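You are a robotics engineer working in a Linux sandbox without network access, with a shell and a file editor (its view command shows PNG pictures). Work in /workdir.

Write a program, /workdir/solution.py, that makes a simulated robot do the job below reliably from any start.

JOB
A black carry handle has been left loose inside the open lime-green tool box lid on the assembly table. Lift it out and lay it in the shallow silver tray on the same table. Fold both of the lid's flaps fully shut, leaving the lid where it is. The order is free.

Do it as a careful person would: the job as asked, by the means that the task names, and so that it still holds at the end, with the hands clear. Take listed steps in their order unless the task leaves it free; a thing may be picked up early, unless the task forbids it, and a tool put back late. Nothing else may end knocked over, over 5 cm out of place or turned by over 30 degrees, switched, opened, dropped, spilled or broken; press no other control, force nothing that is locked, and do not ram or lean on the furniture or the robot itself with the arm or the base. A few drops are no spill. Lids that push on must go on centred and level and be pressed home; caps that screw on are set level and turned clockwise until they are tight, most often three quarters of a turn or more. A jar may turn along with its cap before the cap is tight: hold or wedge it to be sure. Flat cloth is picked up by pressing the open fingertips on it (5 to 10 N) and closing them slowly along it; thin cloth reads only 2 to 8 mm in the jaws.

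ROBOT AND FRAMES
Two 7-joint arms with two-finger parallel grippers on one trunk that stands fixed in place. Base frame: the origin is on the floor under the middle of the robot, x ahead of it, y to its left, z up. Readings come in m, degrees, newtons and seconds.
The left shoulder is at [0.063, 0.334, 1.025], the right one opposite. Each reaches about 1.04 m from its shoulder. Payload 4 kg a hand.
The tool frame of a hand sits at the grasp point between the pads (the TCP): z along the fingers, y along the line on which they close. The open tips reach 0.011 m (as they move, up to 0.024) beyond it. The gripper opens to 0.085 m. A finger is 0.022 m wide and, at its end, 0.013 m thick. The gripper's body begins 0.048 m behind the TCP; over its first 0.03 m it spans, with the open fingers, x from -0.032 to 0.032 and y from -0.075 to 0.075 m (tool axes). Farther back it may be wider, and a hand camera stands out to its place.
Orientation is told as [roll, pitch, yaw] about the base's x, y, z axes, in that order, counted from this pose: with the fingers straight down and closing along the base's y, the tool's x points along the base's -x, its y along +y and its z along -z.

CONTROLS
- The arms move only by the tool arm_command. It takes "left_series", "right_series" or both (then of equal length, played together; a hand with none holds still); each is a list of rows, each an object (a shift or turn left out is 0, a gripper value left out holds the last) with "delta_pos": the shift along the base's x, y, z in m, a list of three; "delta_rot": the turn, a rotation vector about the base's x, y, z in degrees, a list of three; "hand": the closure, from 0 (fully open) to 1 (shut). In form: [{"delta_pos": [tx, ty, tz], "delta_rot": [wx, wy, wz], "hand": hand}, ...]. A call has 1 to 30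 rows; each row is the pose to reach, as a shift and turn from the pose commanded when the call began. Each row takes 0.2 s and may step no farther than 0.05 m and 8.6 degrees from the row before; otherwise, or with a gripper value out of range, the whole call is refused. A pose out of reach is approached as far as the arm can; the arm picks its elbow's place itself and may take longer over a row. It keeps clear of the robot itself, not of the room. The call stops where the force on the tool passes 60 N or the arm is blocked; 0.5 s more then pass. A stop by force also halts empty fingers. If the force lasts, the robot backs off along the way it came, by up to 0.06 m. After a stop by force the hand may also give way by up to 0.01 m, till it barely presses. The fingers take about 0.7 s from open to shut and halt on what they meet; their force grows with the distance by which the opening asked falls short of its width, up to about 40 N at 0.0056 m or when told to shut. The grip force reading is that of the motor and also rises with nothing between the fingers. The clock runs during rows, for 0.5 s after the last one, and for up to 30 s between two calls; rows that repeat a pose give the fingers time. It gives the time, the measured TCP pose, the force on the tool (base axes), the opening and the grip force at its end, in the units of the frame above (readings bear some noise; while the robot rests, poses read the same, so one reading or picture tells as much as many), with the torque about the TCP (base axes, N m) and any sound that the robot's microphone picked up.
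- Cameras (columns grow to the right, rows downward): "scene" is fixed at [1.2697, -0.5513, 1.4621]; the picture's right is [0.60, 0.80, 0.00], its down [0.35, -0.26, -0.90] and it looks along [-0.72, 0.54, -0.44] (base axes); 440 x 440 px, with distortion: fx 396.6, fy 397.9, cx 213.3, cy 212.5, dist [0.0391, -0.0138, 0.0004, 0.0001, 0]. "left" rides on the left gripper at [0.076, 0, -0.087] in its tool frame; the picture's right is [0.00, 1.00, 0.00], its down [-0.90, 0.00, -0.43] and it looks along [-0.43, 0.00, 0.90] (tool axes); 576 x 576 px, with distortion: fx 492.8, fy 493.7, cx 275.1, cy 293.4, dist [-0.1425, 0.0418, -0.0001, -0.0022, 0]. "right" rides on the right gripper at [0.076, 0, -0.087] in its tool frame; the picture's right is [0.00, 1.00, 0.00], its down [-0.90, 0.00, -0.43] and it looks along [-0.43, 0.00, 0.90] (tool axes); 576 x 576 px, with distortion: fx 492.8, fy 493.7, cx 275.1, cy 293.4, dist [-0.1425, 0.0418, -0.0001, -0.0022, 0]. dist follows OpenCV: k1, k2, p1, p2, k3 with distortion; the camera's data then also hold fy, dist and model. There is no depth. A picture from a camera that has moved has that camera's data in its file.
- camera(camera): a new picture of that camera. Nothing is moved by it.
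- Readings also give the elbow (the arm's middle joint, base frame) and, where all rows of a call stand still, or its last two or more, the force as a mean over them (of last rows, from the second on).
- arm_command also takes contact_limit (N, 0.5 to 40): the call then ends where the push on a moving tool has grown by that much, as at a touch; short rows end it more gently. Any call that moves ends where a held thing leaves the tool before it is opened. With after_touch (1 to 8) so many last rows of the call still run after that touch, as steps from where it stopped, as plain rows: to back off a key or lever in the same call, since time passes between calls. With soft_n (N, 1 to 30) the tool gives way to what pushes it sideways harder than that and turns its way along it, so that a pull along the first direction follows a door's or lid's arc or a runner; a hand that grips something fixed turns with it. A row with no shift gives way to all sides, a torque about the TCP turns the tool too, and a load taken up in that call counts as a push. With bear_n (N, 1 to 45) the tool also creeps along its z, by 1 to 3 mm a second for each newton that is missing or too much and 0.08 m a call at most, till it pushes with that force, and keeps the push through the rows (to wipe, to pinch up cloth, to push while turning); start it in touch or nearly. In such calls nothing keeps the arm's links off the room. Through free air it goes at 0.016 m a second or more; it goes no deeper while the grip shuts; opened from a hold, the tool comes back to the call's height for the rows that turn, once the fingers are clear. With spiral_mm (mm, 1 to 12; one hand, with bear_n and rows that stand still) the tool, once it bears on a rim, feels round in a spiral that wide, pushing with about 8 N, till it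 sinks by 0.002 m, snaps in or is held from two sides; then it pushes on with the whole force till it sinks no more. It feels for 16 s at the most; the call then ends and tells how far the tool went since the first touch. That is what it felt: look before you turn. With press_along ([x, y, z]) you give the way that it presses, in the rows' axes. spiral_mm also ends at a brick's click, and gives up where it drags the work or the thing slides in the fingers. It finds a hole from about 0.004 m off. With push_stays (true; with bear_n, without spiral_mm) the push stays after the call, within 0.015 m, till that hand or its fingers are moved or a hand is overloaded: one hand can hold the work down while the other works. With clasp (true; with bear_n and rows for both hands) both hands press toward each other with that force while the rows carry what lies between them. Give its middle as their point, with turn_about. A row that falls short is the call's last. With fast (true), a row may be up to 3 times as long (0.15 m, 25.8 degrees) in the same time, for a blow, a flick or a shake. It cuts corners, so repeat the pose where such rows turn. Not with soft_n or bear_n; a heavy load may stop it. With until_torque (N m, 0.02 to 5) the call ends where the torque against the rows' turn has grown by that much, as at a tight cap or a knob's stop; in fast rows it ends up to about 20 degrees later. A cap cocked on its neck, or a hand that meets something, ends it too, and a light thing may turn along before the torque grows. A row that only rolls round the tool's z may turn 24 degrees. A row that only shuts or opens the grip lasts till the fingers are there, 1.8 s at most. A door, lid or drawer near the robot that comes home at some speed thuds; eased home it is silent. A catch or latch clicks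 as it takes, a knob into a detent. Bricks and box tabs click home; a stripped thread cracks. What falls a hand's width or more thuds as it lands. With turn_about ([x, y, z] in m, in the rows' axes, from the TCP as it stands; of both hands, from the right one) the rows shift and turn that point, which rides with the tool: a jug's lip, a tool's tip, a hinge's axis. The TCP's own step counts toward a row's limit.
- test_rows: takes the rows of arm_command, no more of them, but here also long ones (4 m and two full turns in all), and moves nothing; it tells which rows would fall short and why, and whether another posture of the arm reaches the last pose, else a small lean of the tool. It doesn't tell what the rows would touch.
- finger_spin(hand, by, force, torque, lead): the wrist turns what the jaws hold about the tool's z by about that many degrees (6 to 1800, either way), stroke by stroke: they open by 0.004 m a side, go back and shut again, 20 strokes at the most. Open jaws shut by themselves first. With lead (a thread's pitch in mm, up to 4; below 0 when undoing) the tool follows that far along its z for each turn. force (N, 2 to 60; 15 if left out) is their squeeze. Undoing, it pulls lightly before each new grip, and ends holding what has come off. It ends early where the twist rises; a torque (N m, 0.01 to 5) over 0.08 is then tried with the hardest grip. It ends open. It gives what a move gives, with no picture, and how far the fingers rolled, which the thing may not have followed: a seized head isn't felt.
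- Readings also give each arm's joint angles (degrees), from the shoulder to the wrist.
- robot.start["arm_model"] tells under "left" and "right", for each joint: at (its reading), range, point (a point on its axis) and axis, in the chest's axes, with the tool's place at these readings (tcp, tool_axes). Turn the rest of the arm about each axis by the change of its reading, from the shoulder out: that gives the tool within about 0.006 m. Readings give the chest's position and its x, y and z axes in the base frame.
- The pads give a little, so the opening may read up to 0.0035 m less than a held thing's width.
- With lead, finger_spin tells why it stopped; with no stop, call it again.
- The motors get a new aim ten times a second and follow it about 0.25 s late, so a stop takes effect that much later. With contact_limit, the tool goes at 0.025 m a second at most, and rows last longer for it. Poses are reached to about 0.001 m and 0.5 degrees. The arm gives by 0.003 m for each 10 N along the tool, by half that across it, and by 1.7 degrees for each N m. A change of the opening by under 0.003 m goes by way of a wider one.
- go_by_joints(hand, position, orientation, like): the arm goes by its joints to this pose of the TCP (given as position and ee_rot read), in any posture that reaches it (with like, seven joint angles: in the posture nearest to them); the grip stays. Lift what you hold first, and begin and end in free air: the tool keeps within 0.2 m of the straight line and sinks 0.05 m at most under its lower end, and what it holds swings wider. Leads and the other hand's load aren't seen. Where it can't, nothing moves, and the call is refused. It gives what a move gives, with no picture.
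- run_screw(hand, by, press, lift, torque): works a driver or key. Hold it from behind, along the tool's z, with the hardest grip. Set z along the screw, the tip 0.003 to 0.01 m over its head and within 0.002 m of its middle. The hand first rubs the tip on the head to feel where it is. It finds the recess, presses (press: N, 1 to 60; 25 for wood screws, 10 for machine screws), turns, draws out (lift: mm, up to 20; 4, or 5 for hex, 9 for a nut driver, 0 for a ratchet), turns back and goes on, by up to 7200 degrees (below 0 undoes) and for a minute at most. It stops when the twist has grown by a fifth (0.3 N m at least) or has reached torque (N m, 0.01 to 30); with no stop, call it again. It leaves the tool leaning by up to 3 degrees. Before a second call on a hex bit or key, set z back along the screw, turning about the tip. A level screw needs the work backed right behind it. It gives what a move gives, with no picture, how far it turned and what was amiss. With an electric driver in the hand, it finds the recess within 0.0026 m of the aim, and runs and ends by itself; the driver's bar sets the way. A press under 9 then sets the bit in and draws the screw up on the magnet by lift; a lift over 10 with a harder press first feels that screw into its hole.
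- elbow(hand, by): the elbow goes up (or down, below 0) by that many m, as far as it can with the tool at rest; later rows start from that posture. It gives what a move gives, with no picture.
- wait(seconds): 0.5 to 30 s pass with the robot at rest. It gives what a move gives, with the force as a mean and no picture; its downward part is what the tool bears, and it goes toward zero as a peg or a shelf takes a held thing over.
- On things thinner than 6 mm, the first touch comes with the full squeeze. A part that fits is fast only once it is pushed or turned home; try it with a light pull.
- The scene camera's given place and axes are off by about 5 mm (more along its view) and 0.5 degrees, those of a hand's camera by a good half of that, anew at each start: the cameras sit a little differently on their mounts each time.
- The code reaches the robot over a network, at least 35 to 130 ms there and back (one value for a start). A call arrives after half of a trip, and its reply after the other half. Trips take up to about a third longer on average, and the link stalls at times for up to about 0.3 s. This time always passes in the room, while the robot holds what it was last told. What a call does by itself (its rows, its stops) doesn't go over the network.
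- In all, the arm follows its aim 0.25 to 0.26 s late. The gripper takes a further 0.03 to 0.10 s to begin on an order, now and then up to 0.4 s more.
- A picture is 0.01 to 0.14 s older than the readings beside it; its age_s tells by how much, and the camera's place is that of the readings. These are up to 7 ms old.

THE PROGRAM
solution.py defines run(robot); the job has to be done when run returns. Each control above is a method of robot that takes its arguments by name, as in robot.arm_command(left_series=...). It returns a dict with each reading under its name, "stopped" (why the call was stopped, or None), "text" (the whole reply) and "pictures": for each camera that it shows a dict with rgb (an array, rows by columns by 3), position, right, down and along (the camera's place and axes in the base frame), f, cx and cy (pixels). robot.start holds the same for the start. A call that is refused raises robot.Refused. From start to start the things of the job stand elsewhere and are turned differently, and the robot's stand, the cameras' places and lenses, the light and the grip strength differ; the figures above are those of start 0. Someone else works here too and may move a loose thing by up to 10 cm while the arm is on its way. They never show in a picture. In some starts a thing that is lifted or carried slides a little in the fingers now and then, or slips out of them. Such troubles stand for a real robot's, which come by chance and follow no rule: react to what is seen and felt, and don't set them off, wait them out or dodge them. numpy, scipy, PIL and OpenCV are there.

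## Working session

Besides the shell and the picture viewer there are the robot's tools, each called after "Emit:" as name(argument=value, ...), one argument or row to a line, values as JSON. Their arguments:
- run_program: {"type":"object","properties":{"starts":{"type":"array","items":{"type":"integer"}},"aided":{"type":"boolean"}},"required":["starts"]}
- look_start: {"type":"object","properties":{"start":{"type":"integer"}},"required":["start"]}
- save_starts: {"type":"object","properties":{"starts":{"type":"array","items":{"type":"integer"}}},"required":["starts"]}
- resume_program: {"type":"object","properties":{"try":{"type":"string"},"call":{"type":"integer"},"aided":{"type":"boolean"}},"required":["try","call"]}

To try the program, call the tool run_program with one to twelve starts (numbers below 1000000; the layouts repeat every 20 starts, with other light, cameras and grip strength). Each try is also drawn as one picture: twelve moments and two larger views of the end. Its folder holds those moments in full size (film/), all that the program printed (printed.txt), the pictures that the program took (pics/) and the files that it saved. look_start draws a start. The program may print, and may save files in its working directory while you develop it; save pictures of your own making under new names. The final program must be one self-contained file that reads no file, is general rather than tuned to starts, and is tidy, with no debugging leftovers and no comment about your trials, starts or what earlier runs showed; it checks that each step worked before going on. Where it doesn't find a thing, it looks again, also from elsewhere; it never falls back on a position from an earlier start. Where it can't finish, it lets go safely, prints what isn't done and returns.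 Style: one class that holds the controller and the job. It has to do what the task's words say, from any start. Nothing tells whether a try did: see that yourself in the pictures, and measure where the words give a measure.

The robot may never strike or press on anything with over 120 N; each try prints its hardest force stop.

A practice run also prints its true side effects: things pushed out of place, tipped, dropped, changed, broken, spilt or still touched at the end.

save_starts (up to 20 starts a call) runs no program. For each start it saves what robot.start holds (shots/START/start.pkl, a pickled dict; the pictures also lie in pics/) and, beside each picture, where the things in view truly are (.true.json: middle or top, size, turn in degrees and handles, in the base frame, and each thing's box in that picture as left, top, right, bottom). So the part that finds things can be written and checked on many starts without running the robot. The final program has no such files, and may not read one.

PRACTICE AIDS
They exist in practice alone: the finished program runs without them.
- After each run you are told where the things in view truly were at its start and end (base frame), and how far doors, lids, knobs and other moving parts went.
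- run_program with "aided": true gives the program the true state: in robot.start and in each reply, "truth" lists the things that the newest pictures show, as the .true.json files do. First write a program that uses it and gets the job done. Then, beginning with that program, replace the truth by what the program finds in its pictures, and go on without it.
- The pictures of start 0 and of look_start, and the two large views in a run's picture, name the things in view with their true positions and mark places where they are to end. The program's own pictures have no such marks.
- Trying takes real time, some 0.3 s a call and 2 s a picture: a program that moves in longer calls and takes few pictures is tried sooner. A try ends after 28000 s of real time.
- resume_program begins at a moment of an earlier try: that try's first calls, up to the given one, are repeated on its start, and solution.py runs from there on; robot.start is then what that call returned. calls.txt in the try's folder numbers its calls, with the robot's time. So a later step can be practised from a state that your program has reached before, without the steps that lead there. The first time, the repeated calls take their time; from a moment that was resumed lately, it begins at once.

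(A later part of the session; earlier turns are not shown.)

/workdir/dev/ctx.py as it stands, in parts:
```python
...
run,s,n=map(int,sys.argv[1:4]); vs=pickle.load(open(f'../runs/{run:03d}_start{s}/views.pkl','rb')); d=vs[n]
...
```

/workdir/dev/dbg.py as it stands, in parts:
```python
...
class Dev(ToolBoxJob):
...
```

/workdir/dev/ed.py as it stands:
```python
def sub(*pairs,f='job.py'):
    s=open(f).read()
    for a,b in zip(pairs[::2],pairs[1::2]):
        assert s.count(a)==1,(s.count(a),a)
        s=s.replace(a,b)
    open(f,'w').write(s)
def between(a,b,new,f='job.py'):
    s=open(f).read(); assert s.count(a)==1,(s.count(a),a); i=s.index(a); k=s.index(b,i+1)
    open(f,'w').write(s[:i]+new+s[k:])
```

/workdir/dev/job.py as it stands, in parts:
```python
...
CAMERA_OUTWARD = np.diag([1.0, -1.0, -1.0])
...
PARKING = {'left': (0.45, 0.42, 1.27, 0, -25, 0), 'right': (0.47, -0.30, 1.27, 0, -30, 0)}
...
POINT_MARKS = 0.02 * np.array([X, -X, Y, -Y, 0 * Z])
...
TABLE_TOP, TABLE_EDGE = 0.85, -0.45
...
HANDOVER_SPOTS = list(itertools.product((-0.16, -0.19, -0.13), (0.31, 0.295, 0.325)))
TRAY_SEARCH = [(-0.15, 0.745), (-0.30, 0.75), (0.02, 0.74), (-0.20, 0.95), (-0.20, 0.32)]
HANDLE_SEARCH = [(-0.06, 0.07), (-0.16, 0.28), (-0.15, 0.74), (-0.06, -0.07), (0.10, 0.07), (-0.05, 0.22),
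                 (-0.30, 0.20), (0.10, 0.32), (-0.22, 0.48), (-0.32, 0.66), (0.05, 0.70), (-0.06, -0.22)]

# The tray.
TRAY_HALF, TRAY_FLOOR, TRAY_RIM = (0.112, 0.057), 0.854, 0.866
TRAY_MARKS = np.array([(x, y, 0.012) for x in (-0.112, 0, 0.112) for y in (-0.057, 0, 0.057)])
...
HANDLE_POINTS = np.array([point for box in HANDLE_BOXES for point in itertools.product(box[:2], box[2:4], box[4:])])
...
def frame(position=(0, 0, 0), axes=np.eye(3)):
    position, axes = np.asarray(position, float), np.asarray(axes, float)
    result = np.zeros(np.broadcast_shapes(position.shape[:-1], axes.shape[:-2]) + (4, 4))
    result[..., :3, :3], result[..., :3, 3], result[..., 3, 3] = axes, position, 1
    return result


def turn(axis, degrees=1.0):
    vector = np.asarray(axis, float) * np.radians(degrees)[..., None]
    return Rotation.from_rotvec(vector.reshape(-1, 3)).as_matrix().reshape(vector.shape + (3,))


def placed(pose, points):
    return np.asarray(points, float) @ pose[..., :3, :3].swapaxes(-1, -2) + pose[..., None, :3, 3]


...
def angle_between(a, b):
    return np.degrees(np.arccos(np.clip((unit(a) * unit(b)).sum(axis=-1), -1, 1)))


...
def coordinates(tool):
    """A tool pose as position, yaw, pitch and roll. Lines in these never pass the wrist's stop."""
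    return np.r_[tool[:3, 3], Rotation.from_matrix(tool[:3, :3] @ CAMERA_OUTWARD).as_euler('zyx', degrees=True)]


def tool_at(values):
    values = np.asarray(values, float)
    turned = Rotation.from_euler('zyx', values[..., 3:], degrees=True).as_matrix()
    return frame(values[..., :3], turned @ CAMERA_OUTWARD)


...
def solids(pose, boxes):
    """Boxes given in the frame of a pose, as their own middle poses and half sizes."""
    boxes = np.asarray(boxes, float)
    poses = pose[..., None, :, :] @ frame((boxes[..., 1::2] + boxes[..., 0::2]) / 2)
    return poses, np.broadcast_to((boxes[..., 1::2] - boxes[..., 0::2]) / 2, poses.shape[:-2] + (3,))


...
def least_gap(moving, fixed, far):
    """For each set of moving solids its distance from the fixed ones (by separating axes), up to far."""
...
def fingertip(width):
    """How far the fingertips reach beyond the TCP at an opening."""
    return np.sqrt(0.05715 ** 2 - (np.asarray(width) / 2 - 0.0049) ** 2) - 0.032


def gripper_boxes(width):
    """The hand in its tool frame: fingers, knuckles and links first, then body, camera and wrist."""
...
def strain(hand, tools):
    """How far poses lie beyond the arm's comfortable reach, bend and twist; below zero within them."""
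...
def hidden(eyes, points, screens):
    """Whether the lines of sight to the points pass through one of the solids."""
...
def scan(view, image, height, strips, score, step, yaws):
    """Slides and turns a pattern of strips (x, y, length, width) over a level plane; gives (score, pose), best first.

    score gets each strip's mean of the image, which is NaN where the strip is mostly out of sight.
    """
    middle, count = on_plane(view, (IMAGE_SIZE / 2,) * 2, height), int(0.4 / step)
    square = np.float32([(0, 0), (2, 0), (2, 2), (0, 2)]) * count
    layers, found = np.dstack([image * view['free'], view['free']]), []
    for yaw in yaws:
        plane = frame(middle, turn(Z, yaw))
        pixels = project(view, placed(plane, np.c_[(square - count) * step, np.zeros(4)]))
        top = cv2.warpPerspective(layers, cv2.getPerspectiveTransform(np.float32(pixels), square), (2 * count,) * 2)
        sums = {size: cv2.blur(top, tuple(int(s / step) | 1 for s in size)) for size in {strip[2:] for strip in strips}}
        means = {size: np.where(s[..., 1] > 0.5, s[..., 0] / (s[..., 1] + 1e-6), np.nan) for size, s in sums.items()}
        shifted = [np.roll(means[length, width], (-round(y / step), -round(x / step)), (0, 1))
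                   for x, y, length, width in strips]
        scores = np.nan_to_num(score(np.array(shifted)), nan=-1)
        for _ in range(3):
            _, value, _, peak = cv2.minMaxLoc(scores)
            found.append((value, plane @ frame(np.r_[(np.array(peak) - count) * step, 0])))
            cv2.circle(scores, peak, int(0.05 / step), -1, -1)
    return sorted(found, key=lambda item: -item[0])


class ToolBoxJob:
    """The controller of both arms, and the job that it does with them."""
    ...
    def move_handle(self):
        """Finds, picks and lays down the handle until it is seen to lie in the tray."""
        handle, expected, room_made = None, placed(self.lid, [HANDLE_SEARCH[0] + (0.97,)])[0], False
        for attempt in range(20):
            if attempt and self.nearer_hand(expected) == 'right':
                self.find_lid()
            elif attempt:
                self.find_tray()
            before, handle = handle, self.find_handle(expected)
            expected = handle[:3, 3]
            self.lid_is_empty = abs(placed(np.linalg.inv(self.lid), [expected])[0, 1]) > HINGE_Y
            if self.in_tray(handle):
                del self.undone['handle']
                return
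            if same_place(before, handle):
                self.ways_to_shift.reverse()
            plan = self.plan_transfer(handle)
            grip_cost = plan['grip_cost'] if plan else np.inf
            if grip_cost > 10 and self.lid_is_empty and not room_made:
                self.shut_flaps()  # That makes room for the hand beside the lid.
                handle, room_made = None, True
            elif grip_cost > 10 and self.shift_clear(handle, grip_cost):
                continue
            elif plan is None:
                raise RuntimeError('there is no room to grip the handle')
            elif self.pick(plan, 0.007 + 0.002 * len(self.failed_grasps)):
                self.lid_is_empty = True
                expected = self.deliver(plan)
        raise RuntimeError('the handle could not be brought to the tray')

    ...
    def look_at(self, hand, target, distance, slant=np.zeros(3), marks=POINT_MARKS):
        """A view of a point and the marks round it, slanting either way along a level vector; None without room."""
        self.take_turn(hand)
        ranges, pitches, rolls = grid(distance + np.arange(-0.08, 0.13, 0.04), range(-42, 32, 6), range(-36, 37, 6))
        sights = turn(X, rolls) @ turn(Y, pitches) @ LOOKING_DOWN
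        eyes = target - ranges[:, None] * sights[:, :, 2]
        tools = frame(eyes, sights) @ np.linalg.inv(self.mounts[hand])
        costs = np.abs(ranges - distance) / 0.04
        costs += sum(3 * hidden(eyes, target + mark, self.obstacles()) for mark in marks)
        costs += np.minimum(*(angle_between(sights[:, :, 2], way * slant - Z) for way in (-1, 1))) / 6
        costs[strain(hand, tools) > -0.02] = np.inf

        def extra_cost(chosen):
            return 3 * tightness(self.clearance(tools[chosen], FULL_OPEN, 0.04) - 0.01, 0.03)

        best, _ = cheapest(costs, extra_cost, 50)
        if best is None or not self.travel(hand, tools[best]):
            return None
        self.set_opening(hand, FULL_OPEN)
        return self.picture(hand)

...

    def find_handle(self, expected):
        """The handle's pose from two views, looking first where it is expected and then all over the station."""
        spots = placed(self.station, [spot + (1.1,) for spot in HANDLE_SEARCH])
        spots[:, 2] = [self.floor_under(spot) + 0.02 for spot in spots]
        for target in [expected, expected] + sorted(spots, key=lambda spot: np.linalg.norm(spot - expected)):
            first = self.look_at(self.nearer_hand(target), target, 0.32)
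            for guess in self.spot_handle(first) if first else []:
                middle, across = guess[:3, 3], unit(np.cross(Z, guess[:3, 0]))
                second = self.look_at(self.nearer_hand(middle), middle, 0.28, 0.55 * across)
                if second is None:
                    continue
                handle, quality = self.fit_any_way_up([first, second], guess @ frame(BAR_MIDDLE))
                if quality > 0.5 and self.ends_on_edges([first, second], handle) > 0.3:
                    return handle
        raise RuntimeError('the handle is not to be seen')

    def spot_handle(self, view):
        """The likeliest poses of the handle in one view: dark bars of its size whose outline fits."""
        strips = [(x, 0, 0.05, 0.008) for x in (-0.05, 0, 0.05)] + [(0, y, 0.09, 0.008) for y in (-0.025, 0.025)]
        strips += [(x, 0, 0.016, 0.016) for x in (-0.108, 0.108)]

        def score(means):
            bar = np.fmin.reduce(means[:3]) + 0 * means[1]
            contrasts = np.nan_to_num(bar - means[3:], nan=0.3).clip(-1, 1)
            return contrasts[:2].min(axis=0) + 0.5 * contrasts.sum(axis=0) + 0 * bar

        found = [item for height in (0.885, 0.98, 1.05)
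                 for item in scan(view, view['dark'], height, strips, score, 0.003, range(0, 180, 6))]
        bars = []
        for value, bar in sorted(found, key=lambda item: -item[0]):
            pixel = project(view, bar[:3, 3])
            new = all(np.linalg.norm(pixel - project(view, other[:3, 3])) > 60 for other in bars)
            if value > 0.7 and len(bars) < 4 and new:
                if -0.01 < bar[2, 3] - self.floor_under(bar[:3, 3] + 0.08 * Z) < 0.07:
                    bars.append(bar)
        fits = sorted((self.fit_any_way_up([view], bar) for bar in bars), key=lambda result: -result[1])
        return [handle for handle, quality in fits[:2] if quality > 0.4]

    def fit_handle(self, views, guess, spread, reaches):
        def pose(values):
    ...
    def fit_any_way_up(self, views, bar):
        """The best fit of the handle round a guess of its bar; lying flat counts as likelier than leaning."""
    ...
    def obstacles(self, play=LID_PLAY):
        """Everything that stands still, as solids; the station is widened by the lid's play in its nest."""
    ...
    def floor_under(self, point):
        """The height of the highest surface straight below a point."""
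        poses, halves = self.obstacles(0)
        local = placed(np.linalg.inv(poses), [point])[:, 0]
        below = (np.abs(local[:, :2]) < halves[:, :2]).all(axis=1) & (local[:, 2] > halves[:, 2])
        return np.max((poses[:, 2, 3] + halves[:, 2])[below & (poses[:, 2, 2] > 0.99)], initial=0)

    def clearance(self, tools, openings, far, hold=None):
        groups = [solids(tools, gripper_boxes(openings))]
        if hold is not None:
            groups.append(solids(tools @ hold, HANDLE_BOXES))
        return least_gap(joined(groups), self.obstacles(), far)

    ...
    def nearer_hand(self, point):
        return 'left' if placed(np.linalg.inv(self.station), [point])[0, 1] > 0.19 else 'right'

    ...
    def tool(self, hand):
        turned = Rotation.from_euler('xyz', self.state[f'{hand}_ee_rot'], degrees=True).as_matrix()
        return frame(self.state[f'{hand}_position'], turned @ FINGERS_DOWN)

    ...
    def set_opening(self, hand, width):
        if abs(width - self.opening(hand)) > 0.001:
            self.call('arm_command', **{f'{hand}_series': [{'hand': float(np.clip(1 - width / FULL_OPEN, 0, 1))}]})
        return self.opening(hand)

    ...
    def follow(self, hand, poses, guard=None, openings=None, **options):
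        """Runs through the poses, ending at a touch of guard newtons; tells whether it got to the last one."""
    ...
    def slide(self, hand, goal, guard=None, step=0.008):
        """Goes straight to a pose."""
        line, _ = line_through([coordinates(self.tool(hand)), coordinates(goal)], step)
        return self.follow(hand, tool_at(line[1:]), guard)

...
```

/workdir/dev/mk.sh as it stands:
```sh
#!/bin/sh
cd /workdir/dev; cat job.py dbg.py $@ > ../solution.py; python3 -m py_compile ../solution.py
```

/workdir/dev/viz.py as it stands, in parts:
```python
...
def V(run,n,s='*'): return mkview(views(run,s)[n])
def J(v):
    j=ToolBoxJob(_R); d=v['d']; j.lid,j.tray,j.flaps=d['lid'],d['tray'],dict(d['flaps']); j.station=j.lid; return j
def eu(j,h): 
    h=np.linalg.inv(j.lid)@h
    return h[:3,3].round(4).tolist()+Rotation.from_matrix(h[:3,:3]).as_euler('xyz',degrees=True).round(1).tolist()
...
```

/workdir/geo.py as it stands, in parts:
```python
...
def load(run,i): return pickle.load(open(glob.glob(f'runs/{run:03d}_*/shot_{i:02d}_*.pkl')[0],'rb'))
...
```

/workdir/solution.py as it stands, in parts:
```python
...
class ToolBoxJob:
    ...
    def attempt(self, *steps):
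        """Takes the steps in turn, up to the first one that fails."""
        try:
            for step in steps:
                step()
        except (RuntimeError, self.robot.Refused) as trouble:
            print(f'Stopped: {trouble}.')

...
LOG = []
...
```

View /workdir/v/a.png

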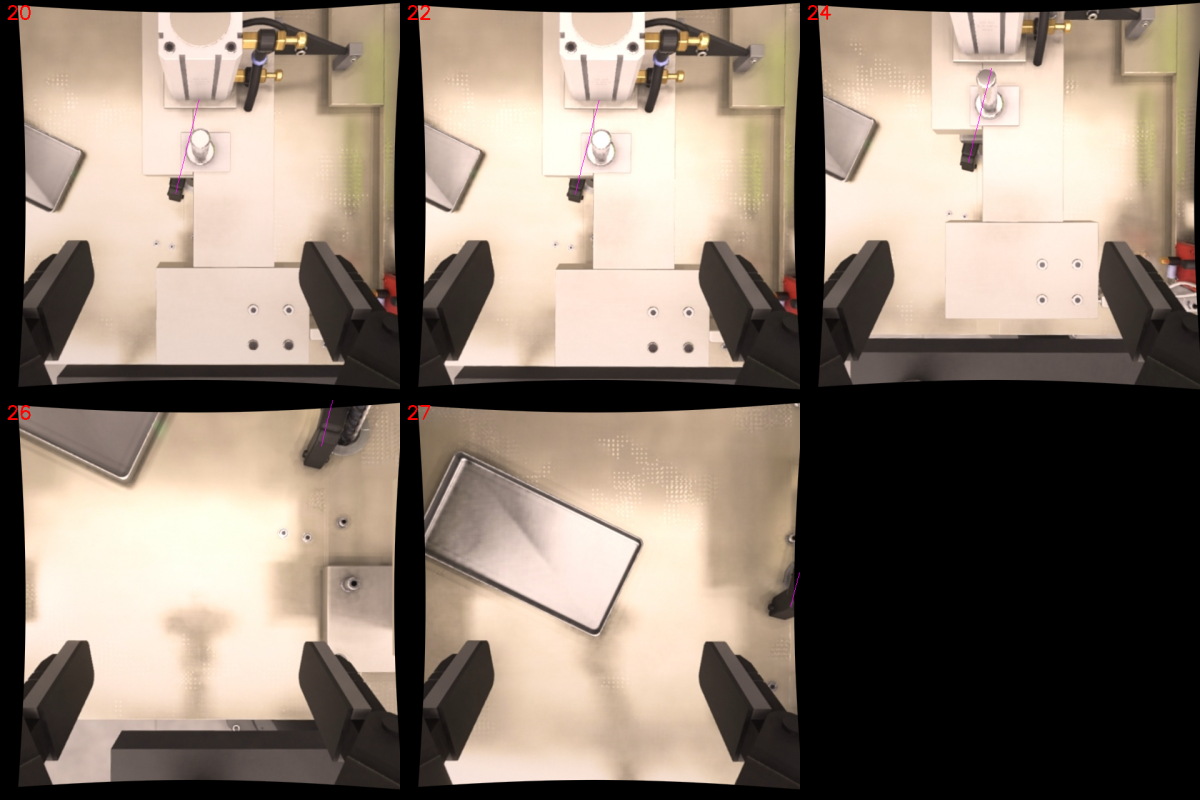

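```bash
cd /workdir/dev; cat ctx.py; cat > e82.py <<'E'
from ed import *
between('HANDLE_SEARCH = [','\n# The tray.','''# Where to look for the handle: on whatever lies below these points. The low ones are under the presses.
HANDLE_SEARCH = [(x, y, 1.1) for x, y in (
    (-0.06, 0.07), (-0.16, 0.28), (-0.15, 0.74), (-0.06, -0.07), (0.10, 0.07), (-0.05, 0.22),
    (-0.30, 0.20), (0.10, 0.32), (-0.22, 0.48), (-0.32, 0.66), (0.05, 0.70), (-0.06, -0.22))]
HANDLE_SEARCH += [(-0.06, 0.51, 0.9), (-0.06, 0.475, 0.9), (-0.19, 0.46, 0.9), (-0.02, 0.94, 0.9)]
''')
sub('''        handle, expected, room_made = None, placed(self.lid, [HANDLE_SEARCH[0] + (0.97,)])[0], False
''','''        handle, expected, room_made = None, self.handle_spots()[0], False
''')
sub('''        spots = placed(self.station, [spot + (1.1,) for spot in HANDLE_SEARCH])
        spots[:, 2] = [self.floor_under(spot) + 0.02 for spot in spots]
        for target in [expected, expected] + sorted(spots, key=lambda spot: np.linalg.norm(spot - expected)):
''','''        spots = sorted(self.handle_spots(), key=lambda spot: np.linalg.norm(spot - expected))
        for target in [expected, expected] + spots:
''')
sub('''    def find_handle(self, expected):''','''    def handle_spots(self):
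        return [np.r_[spot[:2], self.floor_under(spot) + 0.02] for spot in placed(self.station, HANDLE_SEARCH)]

    def find_handle(self, expected):''')
sub('range(-42, 32, 6), range(-36, 37, 6))','range(-42, 32, 6), range(-54, 55, 6))')
sub('''    square = np.float32([(0, 0), (2, 0), (2, 2), (0, 2)]) * count
''','''    square = np.float32([(0.9, 0.9), (1.1, 0.9), (1.1, 1.1), (0.9, 1.1)]) * count
''')
sub('''        return [handle for handle, quality in fits[:2] if quality > 0.4]
''','''        return [handle for handle, quality in fits[:2]
                if quality > 0.4 and self.floor_under(handle[:3, 3] + 0.08 * Z - 0.012 * X) > 0]
''')
E
python3 e82.py; cat > t83.py <<'E'
from viz import *
class T(ToolBoxJob):
    def take_turn(s,h): pass
    def travel(s,h,g): s.goal=g; return False
for run,st,n in ((75,207,20),(74,224,12),(74,239,12),(74,223,12)):
    v=V(run,n,st); j=J(v); j.__class__=T
    for spot in j.handle_spots():
        j.goal=None; h=j.nearer_hand(spot); j.look_at(h,spot,0.32)
        if j.goal is None: print('none',spot); continue
        cam=j.goal@j.mounts[h]
        if angle_between(cam[:3,2],-Z)>10: print(st,h,placed(np.linalg.inv(j.lid),[spot])[0].round(2),'cam',eu(j,cam)[:3],'tilt',angle_between(cam[:3,2],-Z).round(),coordinates(j.goal)[3:].round(),'hid',hidden(cam[:3,3],spot+POINT_MARKS,j.obstacles()).sum(),'gap',j.clearance(j.goal[None],.085,.05).round(3))
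E
python3 t83.py
```

```text
"""ctx.py run start view body.py: builds ../solution.py that resumes with the state of a logged view and runs body(job)."""
import sys,pickle,numpy as np
run,s,n=map(int,sys.argv[1:4]); vs=pickle.load(open(f'../runs/{run:03d}_start{s}/views.pkl','rb')); d=vs[n]
m={}
for v in vs: m[v['hand']]=(np.linalg.inv(v['tool'])@v['camera']).tolist()
src=open('job.py').read()+open('dbg.py').read()+open(sys.argv[4]).read()+f'''
def run(robot):
    class S: pass
    job = Dev.__new__(Dev); job.robot = robot; job.state = dict(robot.start)
    job.mounts = {{k: np.array(v) for k, v in {m}.items()}}
    job.station = job.lid = np.array({d['lid'].tolist()}); job.tray = np.array({d['tray'].tolist()}); job.flaps = {dict((k,float(v)) for k,v in d['flaps'].items())}
    job.cramped = set(); job.held = dict(left=None, right=None); job.failed_grasps = []; job.doubted = None; job.ways_to_shift = [job.tow, job.drag]; job.lid_is_empty = False; job.undone = dict(handle=1)
    try: body(job)
    finally:
        open('log.txt', 'w').write('\\n'.join(LOG) + '\\n'); pickle.dump(job.views, open('views.pkl', 'wb'))
'''
open('../solution.py','w').write(src)
207 left [0.1  0.32 0.87] cam [0.0335, 0.2549, 1.1762] tilt 17.0 [ -0. -37.  12.] hid 1 gap [0.039]
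207 left [-0.06  0.51  0.87] cam [-0.0601, 0.7478, 1.0841] tilt 48.0 [ -0. -25. -48.] hid 0 gap [0.05]
207 left [-0.06  0.47  0.87] cam [-0.0975, 0.2645, 1.1597] tilt 36.0 [ -0. -31.  36.] hid 1 gap [0.04]
207 left [-0.19  0.46  0.87] cam [-0.1566, 0.5895, 1.1607] tilt 25.0 [ -0. -19. -24.] hid 0 gap [0.037]
207 left [-0.02  0.94  0.87] cam [-0.0199, 0.7259, 1.1078] tilt 42.0 [ -0. -25.  42.] hid 0 gap [0.043]
224 right [0.1  0.07 0.97] cam [0.0335, 0.07, 1.282] tilt 12.0 [ -0. -37.  -0.] hid 0 gap [0.05]
224 left [0.1  0.32 0.87] cam [0.0335, 0.2549, 1.1762] tilt 17.0 [ -0. -37.  12.] hid 1 gap [0.039]
224 left [-0.06  0.51  0.87] cam [-0.0601, 0.7478, 1.0841] tilt 48.0 [ -0. -25. -48.] hid 0 gap [0.05]
224 left [-0.06  0.48  0.87] cam [-0.0976, 0.2645, 1.1597] tilt 36.0 [ -0. -31.  36.] hid 1 gap [0.04]
224 left [-0.19  0.46  0.87] cam [-0.1566, 0.5895, 1.1607] tilt 25.0 [ -0. -19. -24.] hid 0 gap [0.037]
224 left [-0.02  0.94  0.87] cam [-0.0199, 0.7259, 1.1078] tilt 42.0 [ -0. -25.  42.] hid 0 gap [0.043]
239 left [-0.06  0.51  0.87] cam [-0.06, 0.7478, 1.0841] tilt 48.0 [ -0. -25. -48.] hid 0 gap [0.05]
239 left [-0.06  0.48  0.87] cam [-0.0976, 0.2646, 1.1597] tilt 36.0 [ -0. -31.  36.] hid 1 gap [0.04]
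239 left [-0.19  0.46  0.87] cam [-0.1565, 0.5894, 1.1607] tilt 25.0 [ -0. -19. -24.] hid 0 gap [0.037]
239 left [-0.02  0.94  0.87] cam [-0.02, 0.7259, 1.1078] tilt 42.0 [ -0. -25.  42.] hid 0 gap [0.043]
223 left [0.1  0.32 0.87] cam [0.0086, 0.3652, 1.298] tilt 13.0 [ -0. -37.  -6.] hid 1 gap [0.037]
223 left [-0.06  0.51  0.87] cam [-0.0593, 0.7478, 1.0841] tilt 48.0 [ -0. -25. -48.] hid 0 gap [0.05]
223 left [-0.06  0.48  0.87] cam [-0.0982, 0.2647, 1.1597] tilt 36.0 [ -0. -31.  36.] hid 1 gap [0.041]
223 left [-0.19  0.46  0.87] cam [-0.1562, 0.5893, 1.1607] tilt 25.0 [ -0. -19. -24.] hid 0 gap [0.037]
223 left [-0.02  0.94  0.87] cam [-0.0206, 0.7259, 1.1118] tilt 42.0 [ -0. -25.  42.] hid 0 gap [0.046]
```

```bash
cd /workdir/dev; sed -i 's/job.ways_to_shift = \[job.tow, job.drag\]/job.ways_to_shift = [(job.plan_tow, job.tow), (job.plan_drag, job.drag)]/' ctx.py; cat > b15.py <<'E'

def body(job):
    find = job.find_handle; first = [np.array([0.538, 0.163, 1.05])]
    job.find_handle = lambda expected: find(first.pop() if first else expected)
    job.attempt(job.move_handle)
    LOG.append('RESULT %s' % ('FAIL' if 'handle' in job.undone else 'OK'))
E
python3 ctx.py 75 207 20 b15.py; python3 -m py_compile ../solution.py
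```

```text
(no output)
```

Emit:
resume_program(
  try="075_start207",
  call=70,
  aided=true,
)

```text
start 207: the program ran to its end; ended at 269 s after 26 calls; force stops 0; side effects: none; picture: runs/076_start207/film.png
truly, at the start (base frame, m): carry handle middle [0.64, -0.255, 0.97], turned -90.0 degrees; weighing tray top [0.615, 0.489, 0.854], turned -116.0 degrees; left flap of lid number one middle [0.703, -0.205, 1.03], turned to 91.0 degrees (shut 0.0, open 98.0); right flap of lid number one middle [0.703, -0.453, 1.03], turned to 88.0 degrees (shut 0.0, open 98.0); left closing rod middle [0.548, -0.168, 0.981], turned to -0.0 degrees (shut 0.0, open 80.0); right closing rod middle [0.548, -0.493, 0.981], turned to -0.0 degrees (shut 0.0, open 80.0); right press ram middle [0.678, 0.164, 0.948], slid to 0.0 (shut 0.0, open 0.05); tool box lid number one middle [0.702, -0.329, 0.967], turned -90.0 degrees
truly, at the end (base frame, m): carry handle middle [0.618, 0.487, 0.868], turned 154.0 degrees; weighing tray top [0.615, 0.489, 0.854], turned -116.0 degrees; left flap of lid number one middle [0.703, -0.205, 1.03], turned to 91.0 degrees (shut 0.0, open 98.0); right flap of lid number one middle [0.703, -0.453, 1.03], turned to 88.0 degrees (shut 0.0, open 98.0); weighing tray middle [0.615, 0.489, 0.858], turned -116.0 degrees; left press ram middle [0.695, 0.63, 0.95], slid to 0.0 (shut 0.0, open 0.05); right press ram middle [0.678, 0.164, 0.948], slid to 0.0 (shut 0.0, open 0.05); left closing rod middle [0.548, -0.168, 0.981], turned to -0.0 degrees (shut 0.0, open 80.0); right closing rod middle [0.548, -0.493, 0.981], turned to -0.0 degrees (shut 0.0, open 80.0); tool box lid number one middle [0.702, -0.329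, 0.967], turned -90.0 degrees
truly, parts that move: left flap of lid number one turns from 0 (shut) to 98 (open) degrees: 91 at the start, 91 to 91 on the way, 91 at the end; right flap of lid number one turns from 0 (shut) to 98 (open) degrees: 88 at the start, 88 to 88 on the way, 88 at the end; left closing rod turns from 0 (shut) to 80 (open) degrees: -0 at the start, -0 to -0 on the way, -0 at the end; right closing rod turns from 0 (shut) to 80 (open) degrees: -0 at the start, -0 to -0 on the way, -0 at the end; right press ram slides from 0 (shut) to 50 (open) mm: 0 at the start, 0 to 0 on the way, 0 at the end; left press ram slides from 0 (shut) to 50 (open) mm: 0 at the start, 0 to 0 on the way, 0 at the end
```

```bash
cd /workdir; ./lg 076 207; ls runs/076_start207/pics | grep png | tr '\n' ' '
```

```text
#4 v2 find_handle -> P[-0.0859,0.2657,0.8781,-100.9,12.3,156.2] q=0.54 TRUE [-0.0858,0.2662,0.88] yaw 11.0 tilt 98
#4 v2 plan_transfer -> {hand=left grasp=T[-0.13,0.266,0.888,-25,-32,-1] o=0.039 w=0.015 grip_cost=5.828 place=T[-0.095,0.781,0.892,66,-11,15] to_tray=True cost=6.617}  [16s]
   #17 t=248.9 left stop=F T[-0.095,0.78,0.889,66,-11,15] F=[0.0,0.2,0.9]
#19 v4 deliver -> [0.61,0.479,0.874] 
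#22 v5 find_tray P[-0.0891,0.8181,0.854,0.0,0.0,64.0] TRUE [-0.091,0.8182,0.858] yaw -116.0 tilt 0
#26 v7 find_handle -> P[-0.0875,0.8171,0.8675,90.1,0,63.5] q=0.75 TRUE [-0.088,0.8162,0.868] yaw 154.0 tilt 94
RESULT OK
093_left.png 096_left.png 098_left.png 102_left.png 105_left.png 120_left.png 122_left.png 124_left.png 
```

```bash
cd /workdir/dev; cat > deep.py <<'E'

# pushes the handle under the near press's ram from the tray's side (development only)
class Deep: stage = 0; rng = None; spots = list(HANDOVER_SPOTS)
_find = Dev.find_handle
def push_poses(self, x, ys, z, yaw):
    axes = turn(X, -np.arange(0, 58, 2.0)) @ turn(Z, yaw) @ CAMERA_OUTWARD
    poses, k = [], None
    for y in ys:
        tools = self.station @ frame((x, y, z), axes) @ frame(-(fingertip(0) - 0.004) * Z)
        gaps = least_gap(solids(tools, gripper_boxes(np.zeros(len(tools)))), tuple(a[1:] for a in self.obstacles()), 0.02)
        gaps = np.where(strain('left', tools) < 0, gaps, -1)
        score = gaps - 1e-5 * np.arange(len(gaps))
        lo = 0 if k is None else max(k - 2, 0)
        k = lo + int(np.argmax(score[lo:None if k is None else k + 3]))
        if gaps[k] < 0.002: break
        poses.append(tools[k])
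    return poses
def push(self, x, y0, y1, z):
    for stage in range(2):
        ys = np.arange(y0, y1, -0.004)
        poses = max((push_poses(self, x, ys, z, yaw) for yaw in (0, -90, 90)), key=len)
        if len(poses) < 4: return
        self.take_turn('left'); self.set_opening('left', 0)
        if not self.travel('left', frame(0.004 * Z) @ poses[0] @ frame(-0.04 * Z)): return
        self.slide('left', poses[0], guard=6)
        ok = ToolBoxJob.follow(self, 'left', poses, 6)
        LOG.append(f'TUCK push {ok} to y={ys[len(poses) - 1]:.3f} of {y1:.3f}')
        self.slide('left', frame(0.004 * Z) @ self.tool('left') @ frame(-0.035 * Z), guard=10)
        if len(poses) == len(ys) or not ok: return
        y0 = ys[len(poses) - 1] + 0.012
def find_handle(self, expected):
    if Deep.rng is None: Deep.rng = np.random.default_rng(int(abs(self.robot.start['pictures']['left']['f']) * 1000))
    r = Deep.rng; h = _find(self, expected); s = np.linalg.inv(self.station) @ h
    if Deep.stage == 0 and s[1, 3] > 0.2:
        Deep.stage = 1; x = r.uniform(-0.09, 0.0); HANDOVER_SPOTS[:] = [(x, y) for y in (0.60, 0.615, 0.63)]
    elif Deep.stage == 1 and np.linalg.norm(s[:2, 3] - HANDOVER_SPOTS[1]) < 0.05 and abs(s[0, 0]) > 0.95:
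        Deep.stage = 2; HANDOVER_SPOTS[:] = Deep.spots
        y = placed(s, HANDLE_POINTS)[:, 1].max()
        push(self, s[0, 3] + r.uniform(-0.008, 0.012), y + 0.018, r.uniform(0.525, 0.545), 0.8615)
        LOG.append('DROP tucked')
        self.travel('left', tool_at(PARKING['left']))
        h = _find(self, placed(self.station, [(-0.16, 0.48, 1.05)])[0])
    return h
Dev.find_handle = find_handle
_place = ToolBoxJob.plan_place
def plan_place(self, hand, holds, hold_costs, widths, to_tray):
    if to_tray and Deep.stage < 2: return None, None, np.inf
    return _place(self, hand, holds, hold_costs, widths, to_tray)
Dev.plan_place = plan_place
Dev.shut_flaps = lambda self: None
def run_(self):
    self.attempt(self.get_ready, self.find_station, self.find_tray, self.move_handle)
    LOG.append('RESULT %s stage %d' % ('FAIL' if 'handle' in self.undone else 'OK', Deep.stage))
Dev.run = run_
E
./mk.sh deep.py
```

```text
(no output)
```

Emit:
run_program(
  starts=[200,203,209,213],
  aided=true,
)

```text
start 200: the program ran to its end; ended at 640 s after 201 calls; force stops 0; side effects: none; picture: runs/077_start200/film.png
truly, at the start (base frame, m): carry handle middle [0.64, -0.205, 0.97], turned -90.0 degrees; weighing tray top [0.624, 0.587, 0.854], turned -27.0 degrees; left flap of lid number one middle [0.703, -0.155, 1.03], turned to 91.0 degrees (shut 0.0, open 98.0); right flap of lid number one middle [0.703, -0.403, 1.03], turned to 88.0 degrees (shut 0.0, open 98.0); left closing rod middle [0.548, -0.118, 0.981], turned to -0.0 degrees (shut 0.0, open 80.0); right closing rod middle [0.548, -0.443, 0.981], turned to -0.0 degrees (shut 0.0, open 80.0); right press ram middle [0.678, 0.214, 0.948], slid to 0.0 (shut 0.0, open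 0.05)
truly, at the end (base frame, m): carry handle middle [0.628, 0.59, 0.868], turned 63.0 degrees; weighing tray top [0.624, 0.587, 0.854], turned -27.0 degrees; left flap of lid number one middle [0.703, -0.155, 1.03], turned to 91.0 degrees (shut 0.0, open 98.0); right flap of lid number one middle [0.703, -0.403, 1.03], turned to 88.0 degrees (shut 0.0, open 98.0); weighing tray middle [0.624, 0.587, 0.858], turned -27.0 degrees; left press ram middle [0.695, 0.68, 0.95], slid to 0.0 (shut 0.0, open 0.05); right press ram middle [0.678, 0.214, 0.948], slid to 0.0 (shut 0.0, open 0.05); right closing rod middle [0.548, -0.443, 0.981], turned to -0.0 degrees (shut 0.0, open 80.0); left closing rod middle [0.548, -0.118, 0.981], turned to -0.0 degrees (shut 0.0, open 80.0); tool box lid number one middle [0.702, -0.279, 0.967], turned -90.0 degrees
truly, parts that move: left flap of lid number one turns from 0 (shut) to 98 (open) degrees: 91 at the start, 91 to 91 on the way, 91 at the end; right flap of lid number one turns from 0 (shut) to 98 (open) degrees: 88 at the start, 88 to 88 on the way, 88 at the end; left closing rod turns from 0 (shut) to 80 (open) degrees: -0 at the start, -0 to -0 on the way, -0 at the end; right closing rod turns from 0 (shut) to 80 (open) degrees: -0 at the start, -0 to -0 on the way, -0 at the end; right press ram slides from 0 (shut) to 50 (open) mm: 0 at the start, 0 to 0 on the way, 0 at the end; left press ram slides from 0 (shut) to 50 (open) mm: 0 at the start, 0 to 0 on the way, 0 at the end

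start 203: the program ran to its end; ended at 249 s after 97 calls; force stops 0; side effects: none; picture: runs/077_start203/film.png
truly, at the start (base frame, m): carry handle middle [0.69, -0.255, 0.97], turned -90.0 degrees; left flap of lid number one middle [0.753, -0.205, 1.03], turned to 91.0 degrees (shut 0.0, open 98.0); right flap of lid number one middle [0.753, -0.453, 1.03], turned to 88.0 degrees (shut 0.0, open 98.0); left closing rod middle [0.598, -0.168, 0.981], turned to -0.0 degrees (shut 0.0, open 80.0); right closing rod middle [0.598, -0.493, 0.981], turned to -0.0 degrees (shut 0.0, open 80.0); right press ram middle [0.728, 0.164, 0.948], slid to 0.0 (shut 0.0, open 0.05); tool box lid number one middle [0.752, -0.329, 0.967], turned -90.0 degrees
truly, at the end (base frame, m): carry handle middle [0.793, 0.523, 0.875], turned -128.0 degrees; weighing tray top [0.796, 0.527, 0.854], turned 142.0 degrees; left flap of lid number one middle [0.753, -0.205, 1.03], turned to 91.0 degrees (shut 0.0, open 98.0); right flap of lid number one middle [0.753, -0.453, 1.03], turned to 88.0 degrees (shut 0.0, open 98.0); left press ram middle [0.745, 0.63, 0.95], slid to 0.0 (shut 0.0, open 0.05); weighing tray middle [0.796, 0.527, 0.858], turned 142.0 degrees; right press ram middle [0.728, 0.164, 0.948], slid to 0.0 (shut 0.0, open 0.05); left closing rod middle [0.598, -0.168, 0.981], turned to -0.0 degrees (shut 0.0, open 80.0); right closing rod middle [0.598, -0.493, 0.981], turned to -0.0 degrees (shut 0.0, open 80.0); tool box lid number one middle [0.752, -0.329, 0.967], turned -90.0 degrees
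truly, parts that move: left flap of lid number one turns from 0 (shut) to 98 (open) degrees: 91 at the start, 91 to 91 on the way, 91 at the end; right flap of lid number one turns from 0 (shut) to 98 (open) degrees: 88 at the start, 88 to 88 on the way, 88 at the end; left closing rod turns from 0 (shut) to 80 (open) degrees: -0 at the start, -0 to -0 on the way, -0 at the end; right closing rod turns from 0 (shut) to 80 (open) degrees: -0 at the start, -0 to -0 on the way, -0 at the end; right press ram slides from 0 (shut) to 50 (open) mm: 0 at the start, 0 to 0 on the way, 0 at the end; left press ram slides from 0 (shut) to 50 (open) mm: 0 at the start, 0 to 0 on the way, 0 at the end

start 209: the program ran to its end; ended at 230 s after 86 calls; force stops 0; side effects: none; picture: runs/077_start209/film.png
truly, at the start (base frame, m): carry handle middle [0.699, -0.255, 0.97], turned -90.0 degrees; weighing tray top [0.53, 0.512, 0.854], turned -100.0 degrees; left flap of lid number one middle [0.762, -0.205, 1.03], turned to 91.0 degrees (shut 0.0, open 98.0); right flap of lid number one middle [0.762, -0.453, 1.03], turned to 88.0 degrees (shut 0.0, open 98.0); left closing rod middle [0.598, -0.168, 0.981], turned to -0.0 degrees (shut 0.0, open 80.0); right closing rod middle [0.598, -0.493, 0.981], turned to -0.0 degrees (shut 0.0, open 80.0); right press ram middle [0.728, 0.164, 0.948], slid to 0.0 (shut 0.0, open 0.05)
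truly, at the end (base frame, m): carry handle middle [0.53, 0.512, 0.875], turned -10.0 degrees; weighing tray top [0.53, 0.512, 0.854], turned -100.0 degrees; left flap of lid number one middle [0.762, -0.205, 1.03], turned to 91.0 degrees (shut 0.0, open 98.0); right flap of lid number one middle [0.762, -0.453, 1.03], turned to 88.0 degrees (shut 0.0, open 98.0); left press ram middle [0.745, 0.63, 0.95], slid to 0.0 (shut 0.0, open 0.05); weighing tray middle [0.53, 0.512, 0.858], turned -100.0 degrees; left closing rod middle [0.598, -0.168, 0.981], turned to -0.0 degrees (shut 0.0, open 80.0); right closing rod middle [0.598, -0.493, 0.981], turned to -0.0 degrees (shut 0.0, open 80.0); right press ram middle [0.728, 0.164, 0.948], slid to 0.0 (shut 0.0, open 0.05); tool box lid number one middle [0.761, -0.329, 0.967], turned -90.0 degrees
truly, parts that move: left flap of lid number one turns from 0 (shut) to 98 (open) degrees: 91 at the start, 91 to 91 on the way, 91 at the end; right flap of lid number one turns from 0 (shut) to 98 (open) degrees: 88 at the start, 88 to 88 on the way, 88 at the end; left closing rod turns from 0 (shut) to 80 (open) degrees: -0 at the start, -0 to -0 on the way, -0 at the end; right closing rod turns from 0 (shut) to 80 (open) degrees: -0 at the start, -0 to -0 on the way, -0 at the end; right press ram slides from 0 (shut) to 50 (open) mm: 0 at the start, 0 to 0 on the way, 0 at the end; left press ram slides from 0 (shut) to 50 (open) mm: 0 at the start, 0 to 0 on the way, 0 at the end

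start 213: the program ran to its end; ended at 556 s after 173 calls; force stops 0; side effects: none; picture: runs/077_start213/film.png
truly, at the start (base frame, m): carry handle middle [0.69, -0.255, 0.97], turned -90.0 degrees; weighing tray top [0.559, 0.51, 0.854], turned 141.0 degrees; left flap of lid number one middle [0.753, -0.205, 1.03], turned to 91.0 degrees (shut 0.0, open 98.0); right flap of lid number one middle [0.753, -0.453, 1.03], turned to 88.0 degrees (shut 0.0, open 98.0); left closing rod middle [0.598, -0.167, 0.981], turned to -0.0 degrees (shut 0.0, open 80.0); right closing rod middle [0.598, -0.493, 0.981], turned to -0.0 degrees (shut 0.0, open 80.0); right press ram middle [0.728, 0.164, 0.948], slid to 0.0 (shut 0.0, open 0.05)
truly, at the end (base frame, m): carry handle middle [0.559, 0.509, 0.868], turned 52.0 degrees; weighing tray top [0.559, 0.51, 0.854], turned 141.0 degrees; left flap of lid number one middle [0.753, -0.205, 1.03], turned to 91.0 degrees (shut 0.0, open 98.0); right flap of lid number one middle [0.753, -0.453, 1.03], turned to 88.0 degrees (shut 0.0, open 98.0); weighing tray middle [0.559, 0.51, 0.858], turned 141.0 degrees; left press ram middle [0.745, 0.63, 0.95], slid to 0.0 (shut 0.0, open 0.05); left closing rod middle [0.598, -0.167, 0.981], turned to -0.0 degrees (shut 0.0, open 80.0); right closing rod middle [0.598, -0.493, 0.981], turned to -0.0 degrees (shut 0.0, open 80.0); right press ram middle [0.728, 0.164, 0.948], slid to 0.0 (shut 0.0, open 0.05); tool box lid number one middle [0.752, -0.329, 0.967], turned -90.0 degrees
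truly, parts that move: left flap of lid number one turns from 0 (shut) to 98 (open) degrees: 91 at the start, 91 to 91 on the way, 91 at the end; right flap of lid number one turns from 0 (shut) to 98 (open) degrees: 88 at the start, 88 to 88 on the way, 88 at the end; left closing rod turns from 0 (shut) to 80 (open) degrees: -0 at the start, -0 to -0 on the way, -0 at the end; right closing rod turns from 0 (shut) to 80 (open) degrees: -0 at the start, -0 to -0 on the way, -0 at the end; right press ram slides from 0 (shut) to 50 (open) mm: 0 at the start, 0 to 0 on the way, 0 at the end; left press ram slides from 0 (shut) to 50 (open) mm: 0 at the start, 0 to 0 on the way, 0 at the end
```

```bash
cd /workdir; ./tk 077; for s in 200 203 209 213; do echo "== $s"; ./lg 077 $s | sed -n '/TUCK/,$p' | head -24; done
```

```text
200 
   TUCKED (-0.014,0.521,0.86 r90 y170 q.83) full drag#173 (0.004,0.622,0.86 r90 y164 q.64) pick (-0.074,0.871,0.87 r90 y153 q.73) OK 
203 
   TUCKED (-0.009,0.628,0.87 r0 y0 q.81) pick (0.042,0.853,0.88 r0 y142 q.85) OK 
209 
   TUCKED (-0.009,0.630,0.87 r0 y0 q.79) pick (-0.229,0.846,0.88 r0 y80 q.80) OK 
213 
   TUCKED (0.079,0.575,0.86 r90 y43 q.64) pick tow#144 (0.004,0.652,0.86 r90 y43 q.73) pick (-0.195,0.838,0.87 r-90 y142 q.74) OK 
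== 200
TUCK push True to y=0.548 of 0.544
DROP tucked
#159 v47 find_handle -> P[-0.0139,0.5208,0.8635,89.9,-0.1,170.0] q=0.83 TRUE [-0.0144,0.5198,0.864] yaw 80.0 tilt 94 [22s]
#159 v47 plan_transfer 
better_places n=19 best=17.5
  dragplan left c=29.5 n=45 T[-0.074,0.556,0.9,83,-10,-52] T[-0.093,0.562,0.9,83,-10,-51] T[-0.056,0.658,0.902,82,-12,-37]
   #165 t=524.4 left stop=F T[-0.075,0.556,0.9,84,-10,-51] F=[-0.1,0.9,1.1]
  dragged True from T[-0.074,0.556,0.9,83,-10,-52] to T[-0.056,0.658,0.902,82,-12,-37] F=[-2.1,1.6,3.9]
#173 v48 drag -> True 
#173 v48 shift_clear -> True  [23s]
#177 v49 find_tray P[-0.0761,0.8671,0.854,0.0,0.0,152.9] TRUE [-0.0781,0.8668,0.858] yaw -27.0 tilt 0
#181 v51 find_handle -> P[0.004,0.6218,0.8634,89.9,-0.1,163.8] q=0.64 TRUE [0.0037,0.6207,0.864] yaw 74.0 tilt 94
#181 v51 plan_transfer -> {hand=left grasp=T[0.008,0.636,0.883,-16,1,-4] o=0.041 w=0.017 grip_cost=3.488 place=T[-0.087,0.846,0.902,-18,-21,48] to_tray=True cost=13.631} 
   #192 t=620.9 left stop=F T[-0.087,0.845,0.901,-18,-21,48] F=[0.5,0.1,0.3]
#194 v53 deliver -> [0.605,0.547,0.874] 
#197 v54 find_tray P[-0.0762,0.8674,0.854,0.0,0.0,152.9] TRUE [-0.0781,0.8668,0.858] yaw -27.0 tilt 0
#201 v56 find_handle -> P[-0.0736,0.8706,0.8675,90.1,0.0,152.7] q=0.73 TRUE [-0.0741,0.8698,0.868] yaw 63.0 tilt 94
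RESULT OK stage 2
end t=639.9 calls=201 undone=[1,-1] cpu=277
== 203
TUCK push False to y=0.548 of 0.544
DROP tucked
#75 v19 find_handle -> P[-0.0093,0.6282,0.8713,-0.1,0,-0.0] q=0.81 TRUE [-0.0105,0.629,0.871] yaw -90.0 tilt 0
#75 v19 plan_transfer -> {hand=left grasp=T[0.02,0.629,0.89,0,-8,4] o=0.036 w=0.027 grip_cost=5.863 place=T[0.056,0.824,0.896,-38,-18,10] to_tray=True cost=14.553} 
   #88 t=231.0 left stop=F T[0.056,0.823,0.896,-38,-18,11] F=[-0.7,-0.7,0.6]
#90 v21 deliver -> [0.777,0.507,0.874] 
#93 v22 find_tray P[0.0455,0.8551,0.854,0.0,0.0,144.0] TRUE [0.0436,0.857,0.858] yaw 142.0 tilt 0
#97 v24 find_handle -> P[0.0417,0.8529,0.8751,0,0.0,141.9] q=0.85 TRUE [0.0406,0.853,0.875] yaw -128.0 tilt 0
RESULT OK stage 2
end t=249.0 calls=97 undone=[1,-1] cpu=88
== 209
== 213
TUCK push True to y=0.545 of 0.544
DROP tucked
#124 v35 fit_any_way_up -> (P[-0.1003,0.2136,0.8634,90.1,0,0.1],0.272) 
#126 v36 fit_any_way_up -> (P[-0.1562,0.2101,0.8634,-90.0,0.0,-179.9],0.220) 
#132 v39 find_handle -> P[0.0791,0.5745,0.8635,90.2,0.0,42.9] q=0.64 TRUE [0.0796,0.5745,0.864] yaw 133.0 tilt 94 [27s]
#132 v39 plan_transfer -> {hand=left grasp=T[0.117,0.647,0.888,100,-27,-24] o=0.035 w=0.026 grip_cost=29.307 place=T[-0.146,0.775,0.906,33,-32,40] to_tray=True cost=29.698} 
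better_places n=2 best=18.3
   #142 t=481.2 left stop=F T[0.043,0.727,0.89,-80,-26,-24] F=[0.3,-0.2,0.3]
#144 v41 tow -> True 
#144 v41 shift_clear -> True 
#148 v42 find_tray P[-0.1948,0.84,0.854,0.0,0.0,142.1] TRUE [-0.1957,0.8392,0.858] yaw 141.0 tilt 0
#152 v44 find_handle -> P[0.0044,0.6525,0.8634,89.8,-0.1,43.3] q=0.73 TRUE [0.0035,0.6524,0.864] yaw 133.0 tilt 94
#152 v44 plan_transfer -> {hand=left grasp=T[0.01,0.643,0.883,44,-11,0] o=0.042 w=0.018 grip_cost=5.387 place=T[-0.205,0.832,0.888,-38,-5,-7] to_tray=True cost=7.313} 
   #164 t=536.4 left stop=F T[-0.205,0.831,0.893,-38,-5,-7] F=[0.0,-0.8,0.6]
#166 v46 deliver -> [0.556,0.516,0.874] 
#169 v47 find_tray P[-0.194,0.8396,0.854,0.0,0.0,142.1] TRUE [-0.1957,0.8392,0.858] yaw 141.0 tilt 0
#173 v49 find_handle -> P[-0.1952,0.8382,0.8675,-90.0,0,142.0] q=0.74 TRUE [-0.1957,0.8382,0.868] yaw 52.0 tilt 94
RESULT OK stage 2
end t=556.2 calls=173 undone=[1,-1] cpu=240
```

```bash
cd /workdir/dev; cat > e83.py <<'E'
from ed import *
between('''        fits = sorted((self.fit_any_way_up([view], bar) for bar in bars)''','''    def fit_handle(''','''        fits = sorted((self.fit_any_way_up([view], bar) for bar in bars), key=lambda result: -result[1])
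        on_table = [fit for fit in fits if (np.linalg.inv(self.station) @ fit[0])[0, 3] > TABLE_EDGE + 0.012]
        return [handle for handle, quality in on_table[:2] if quality > 0.4]

''')
E
python3 e83.py; cat > t84.py <<'E'
from viz import *
import json
class T(ToolBoxJob):
    def take_turn(s,h): pass
    def travel(s,h,g): s.goal=g; return False
j=J(V(74,12,224)); j.__class__=T
for k,(x,y,yaw,lx,ly) in sorted(json.load(open('trays.json')).items(),key=lambda i:int(i[0])):
    j.station=j.lid=frame((lx,ly,0)); tray=j.station@frame((x,y,TRAY_FLOOR),turn(Z,yaw)); out=[]
    for known,dist in ((None,0.46),(tray,0.4)):
        j.tray=known; marks=TRAY_MARKS@tray[:3,:3].T; j.look_at('left',tray[:3,3],dist,marks=marks); cam=j.goal@j.mounts['left']
        out.append((int(angle_between(cam[:3,2],-Z)),round(float(np.linalg.norm(cam[:3,3]-tray[:3,3])),2),int(hidden(cam[:3,3],tray[:3,3]+marks,j.obstacles(0)).sum())))
    print(k,round(y,2),out)
E
python3 t84.py; diff job_074.py job.py
```

```text
0 0.87 [(13, 0.46, 0), (13, 0.4, 0)]
1 0.74 [(0, 0.46, 0), (0, 0.4, 0)]
2 0.63 [(0, 0.46, 0), (0, 0.4, 0)]
3 0.86 [(13, 0.46, 1), (11, 0.4, 1)]
4 0.64 [(0, 0.46, 0), (0, 0.4, 0)]
5 0.73 [(0, 0.46, 0), (0, 0.4, 0)]
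6 0.78 [(0, 0.46, 0), (0, 0.4, 0)]
7 0.82 [(16, 0.46, 0), (11, 0.4, 0)]
8 0.68 [(0, 0.46, 0), (0, 0.4, 0)]
9 0.84 [(0, 0.46, 1), (0, 0.4, 1)]
10 0.82 [(11, 0.46, 0), (11, 0.4, 0)]
11 0.81 [(5, 0.46, 0), (0, 0.4, 0)]
12 0.76 [(0, 0.46, 0), (0, 0.4, 0)]
13 0.84 [(0, 0.46, 0), (0, 0.4, 0)]
14 0.79 [(0, 0.46, 0), (0, 0.4, 0)]
15 0.77 [(0, 0.46, 0), (0, 0.4, 0)]
16 0.89 [(29, 0.46, 0), (29, 0.4, 0)]
17 0.7 [(0, 0.46, 0), (0, 0.4, 0)]
18 0.64 [(5, 0.46, 0), (0, 0.4, 0)]
19 0.62 [(0, 0.46, 0), (0, 0.4, 0)]
77,78c77,81
< HANDLE_SEARCH = [(-0.06, 0.07), (-0.16, 0.28), (-0.15, 0.74), (-0.06, -0.07), (0.10, 0.07), (-0.05, 0.22),
<                  (-0.30, 0.20), (0.10, 0.32), (-0.22, 0.48), (-0.32, 0.66), (0.05, 0.70), (-0.06, -0.22)]
---
> # Where to look for the handle: on whatever lies below these points. The low ones are under the presses.
> HANDLE_SEARCH = [(x, y, 1.1) for x, y in (
>     (-0.06, 0.07), (-0.16, 0.28), (-0.15, 0.74), (-0.06, -0.07), (0.10, 0.07), (-0.05, 0.22),
>     (-0.30, 0.20), (0.10, 0.32), (-0.22, 0.48), (-0.32, 0.66), (0.05, 0.70), (-0.06, -0.22))]
> HANDLE_SEARCH += [(-0.06, 0.51, 0.9), (-0.06, 0.475, 0.9), (-0.19, 0.46, 0.9), (-0.02, 0.94, 0.9)]
401c404
<     square = np.float32([(0, 0), (2, 0), (2, 2), (0, 2)]) * count
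---
>     square = np.float32([(0.9, 0.9), (1.1, 0.9), (1.1, 1.1), (0.9, 1.1)]) * count
465c468
<         handle, expected, room_made = None, placed(self.lid, [HANDLE_SEARCH[0] + (0.97,)])[0], False
---
>         handle, expected, room_made = None, self.handle_spots()[0], False
725c728
<         ranges, pitches, rolls = grid(distance + np.arange(-0.08, 0.13, 0.04), range(-42, 32, 6), range(-36, 37, 6))
---
>         ranges, pitches, rolls = grid(distance + np.arange(-0.08, 0.13, 0.04), range(-42, 32, 6), range(-54, 55, 6))
841a845,847
>     def handle_spots(self):
>         return [np.r_[spot[:2], self.floor_under(spot) + 0.02] for spot in placed(self.station, HANDLE_SEARCH)]
> 
844,846c850,851
<         spots = placed(self.station, [spot + (1.1,) for spot in HANDLE_SEARCH])
<         spots[:, 2] = [self.floor_under(spot) + 0.02 for spot in spots]
<         for target in [expected, expected] + sorted(spots, key=lambda spot: np.linalg.norm(spot - expected)):
---
>         spots = sorted(self.handle_spots(), key=lambda spot: np.linalg.norm(spot - expected))
>         for target in [expected, expected] + spots:
878c883,884
<         return [handle for handle, quality in fits[:2] if quality > 0.4]
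---
>         on_table = [fit for fit in fits if (np.linalg.inv(self.station) @ fit[0])[0, 3] > TABLE_EDGE + 0.012]
>         return [handle for handle, quality in on_table[:2] if quality > 0.4]
```

```bash
cd /workdir; cp dev/job.py dev/job_078.py; cp dev/job.py solution.py; python3 -m py_compile solution.py; awk 'length>120' solution.py | wc -l; grep -n "open(\|pickle\|truth\|LOG" solution.py; ls runs | sed 's/.*start//' | sort -n | uniq | awk '$1>221' | tr '\n' ' '
```

```text
0
563:            self.come_down_in_the_open(hand, above)
581:    def come_down_in_the_open(self, hand, goal):
222 223 224 229 232 233 236 238 239 240 256 276 
```

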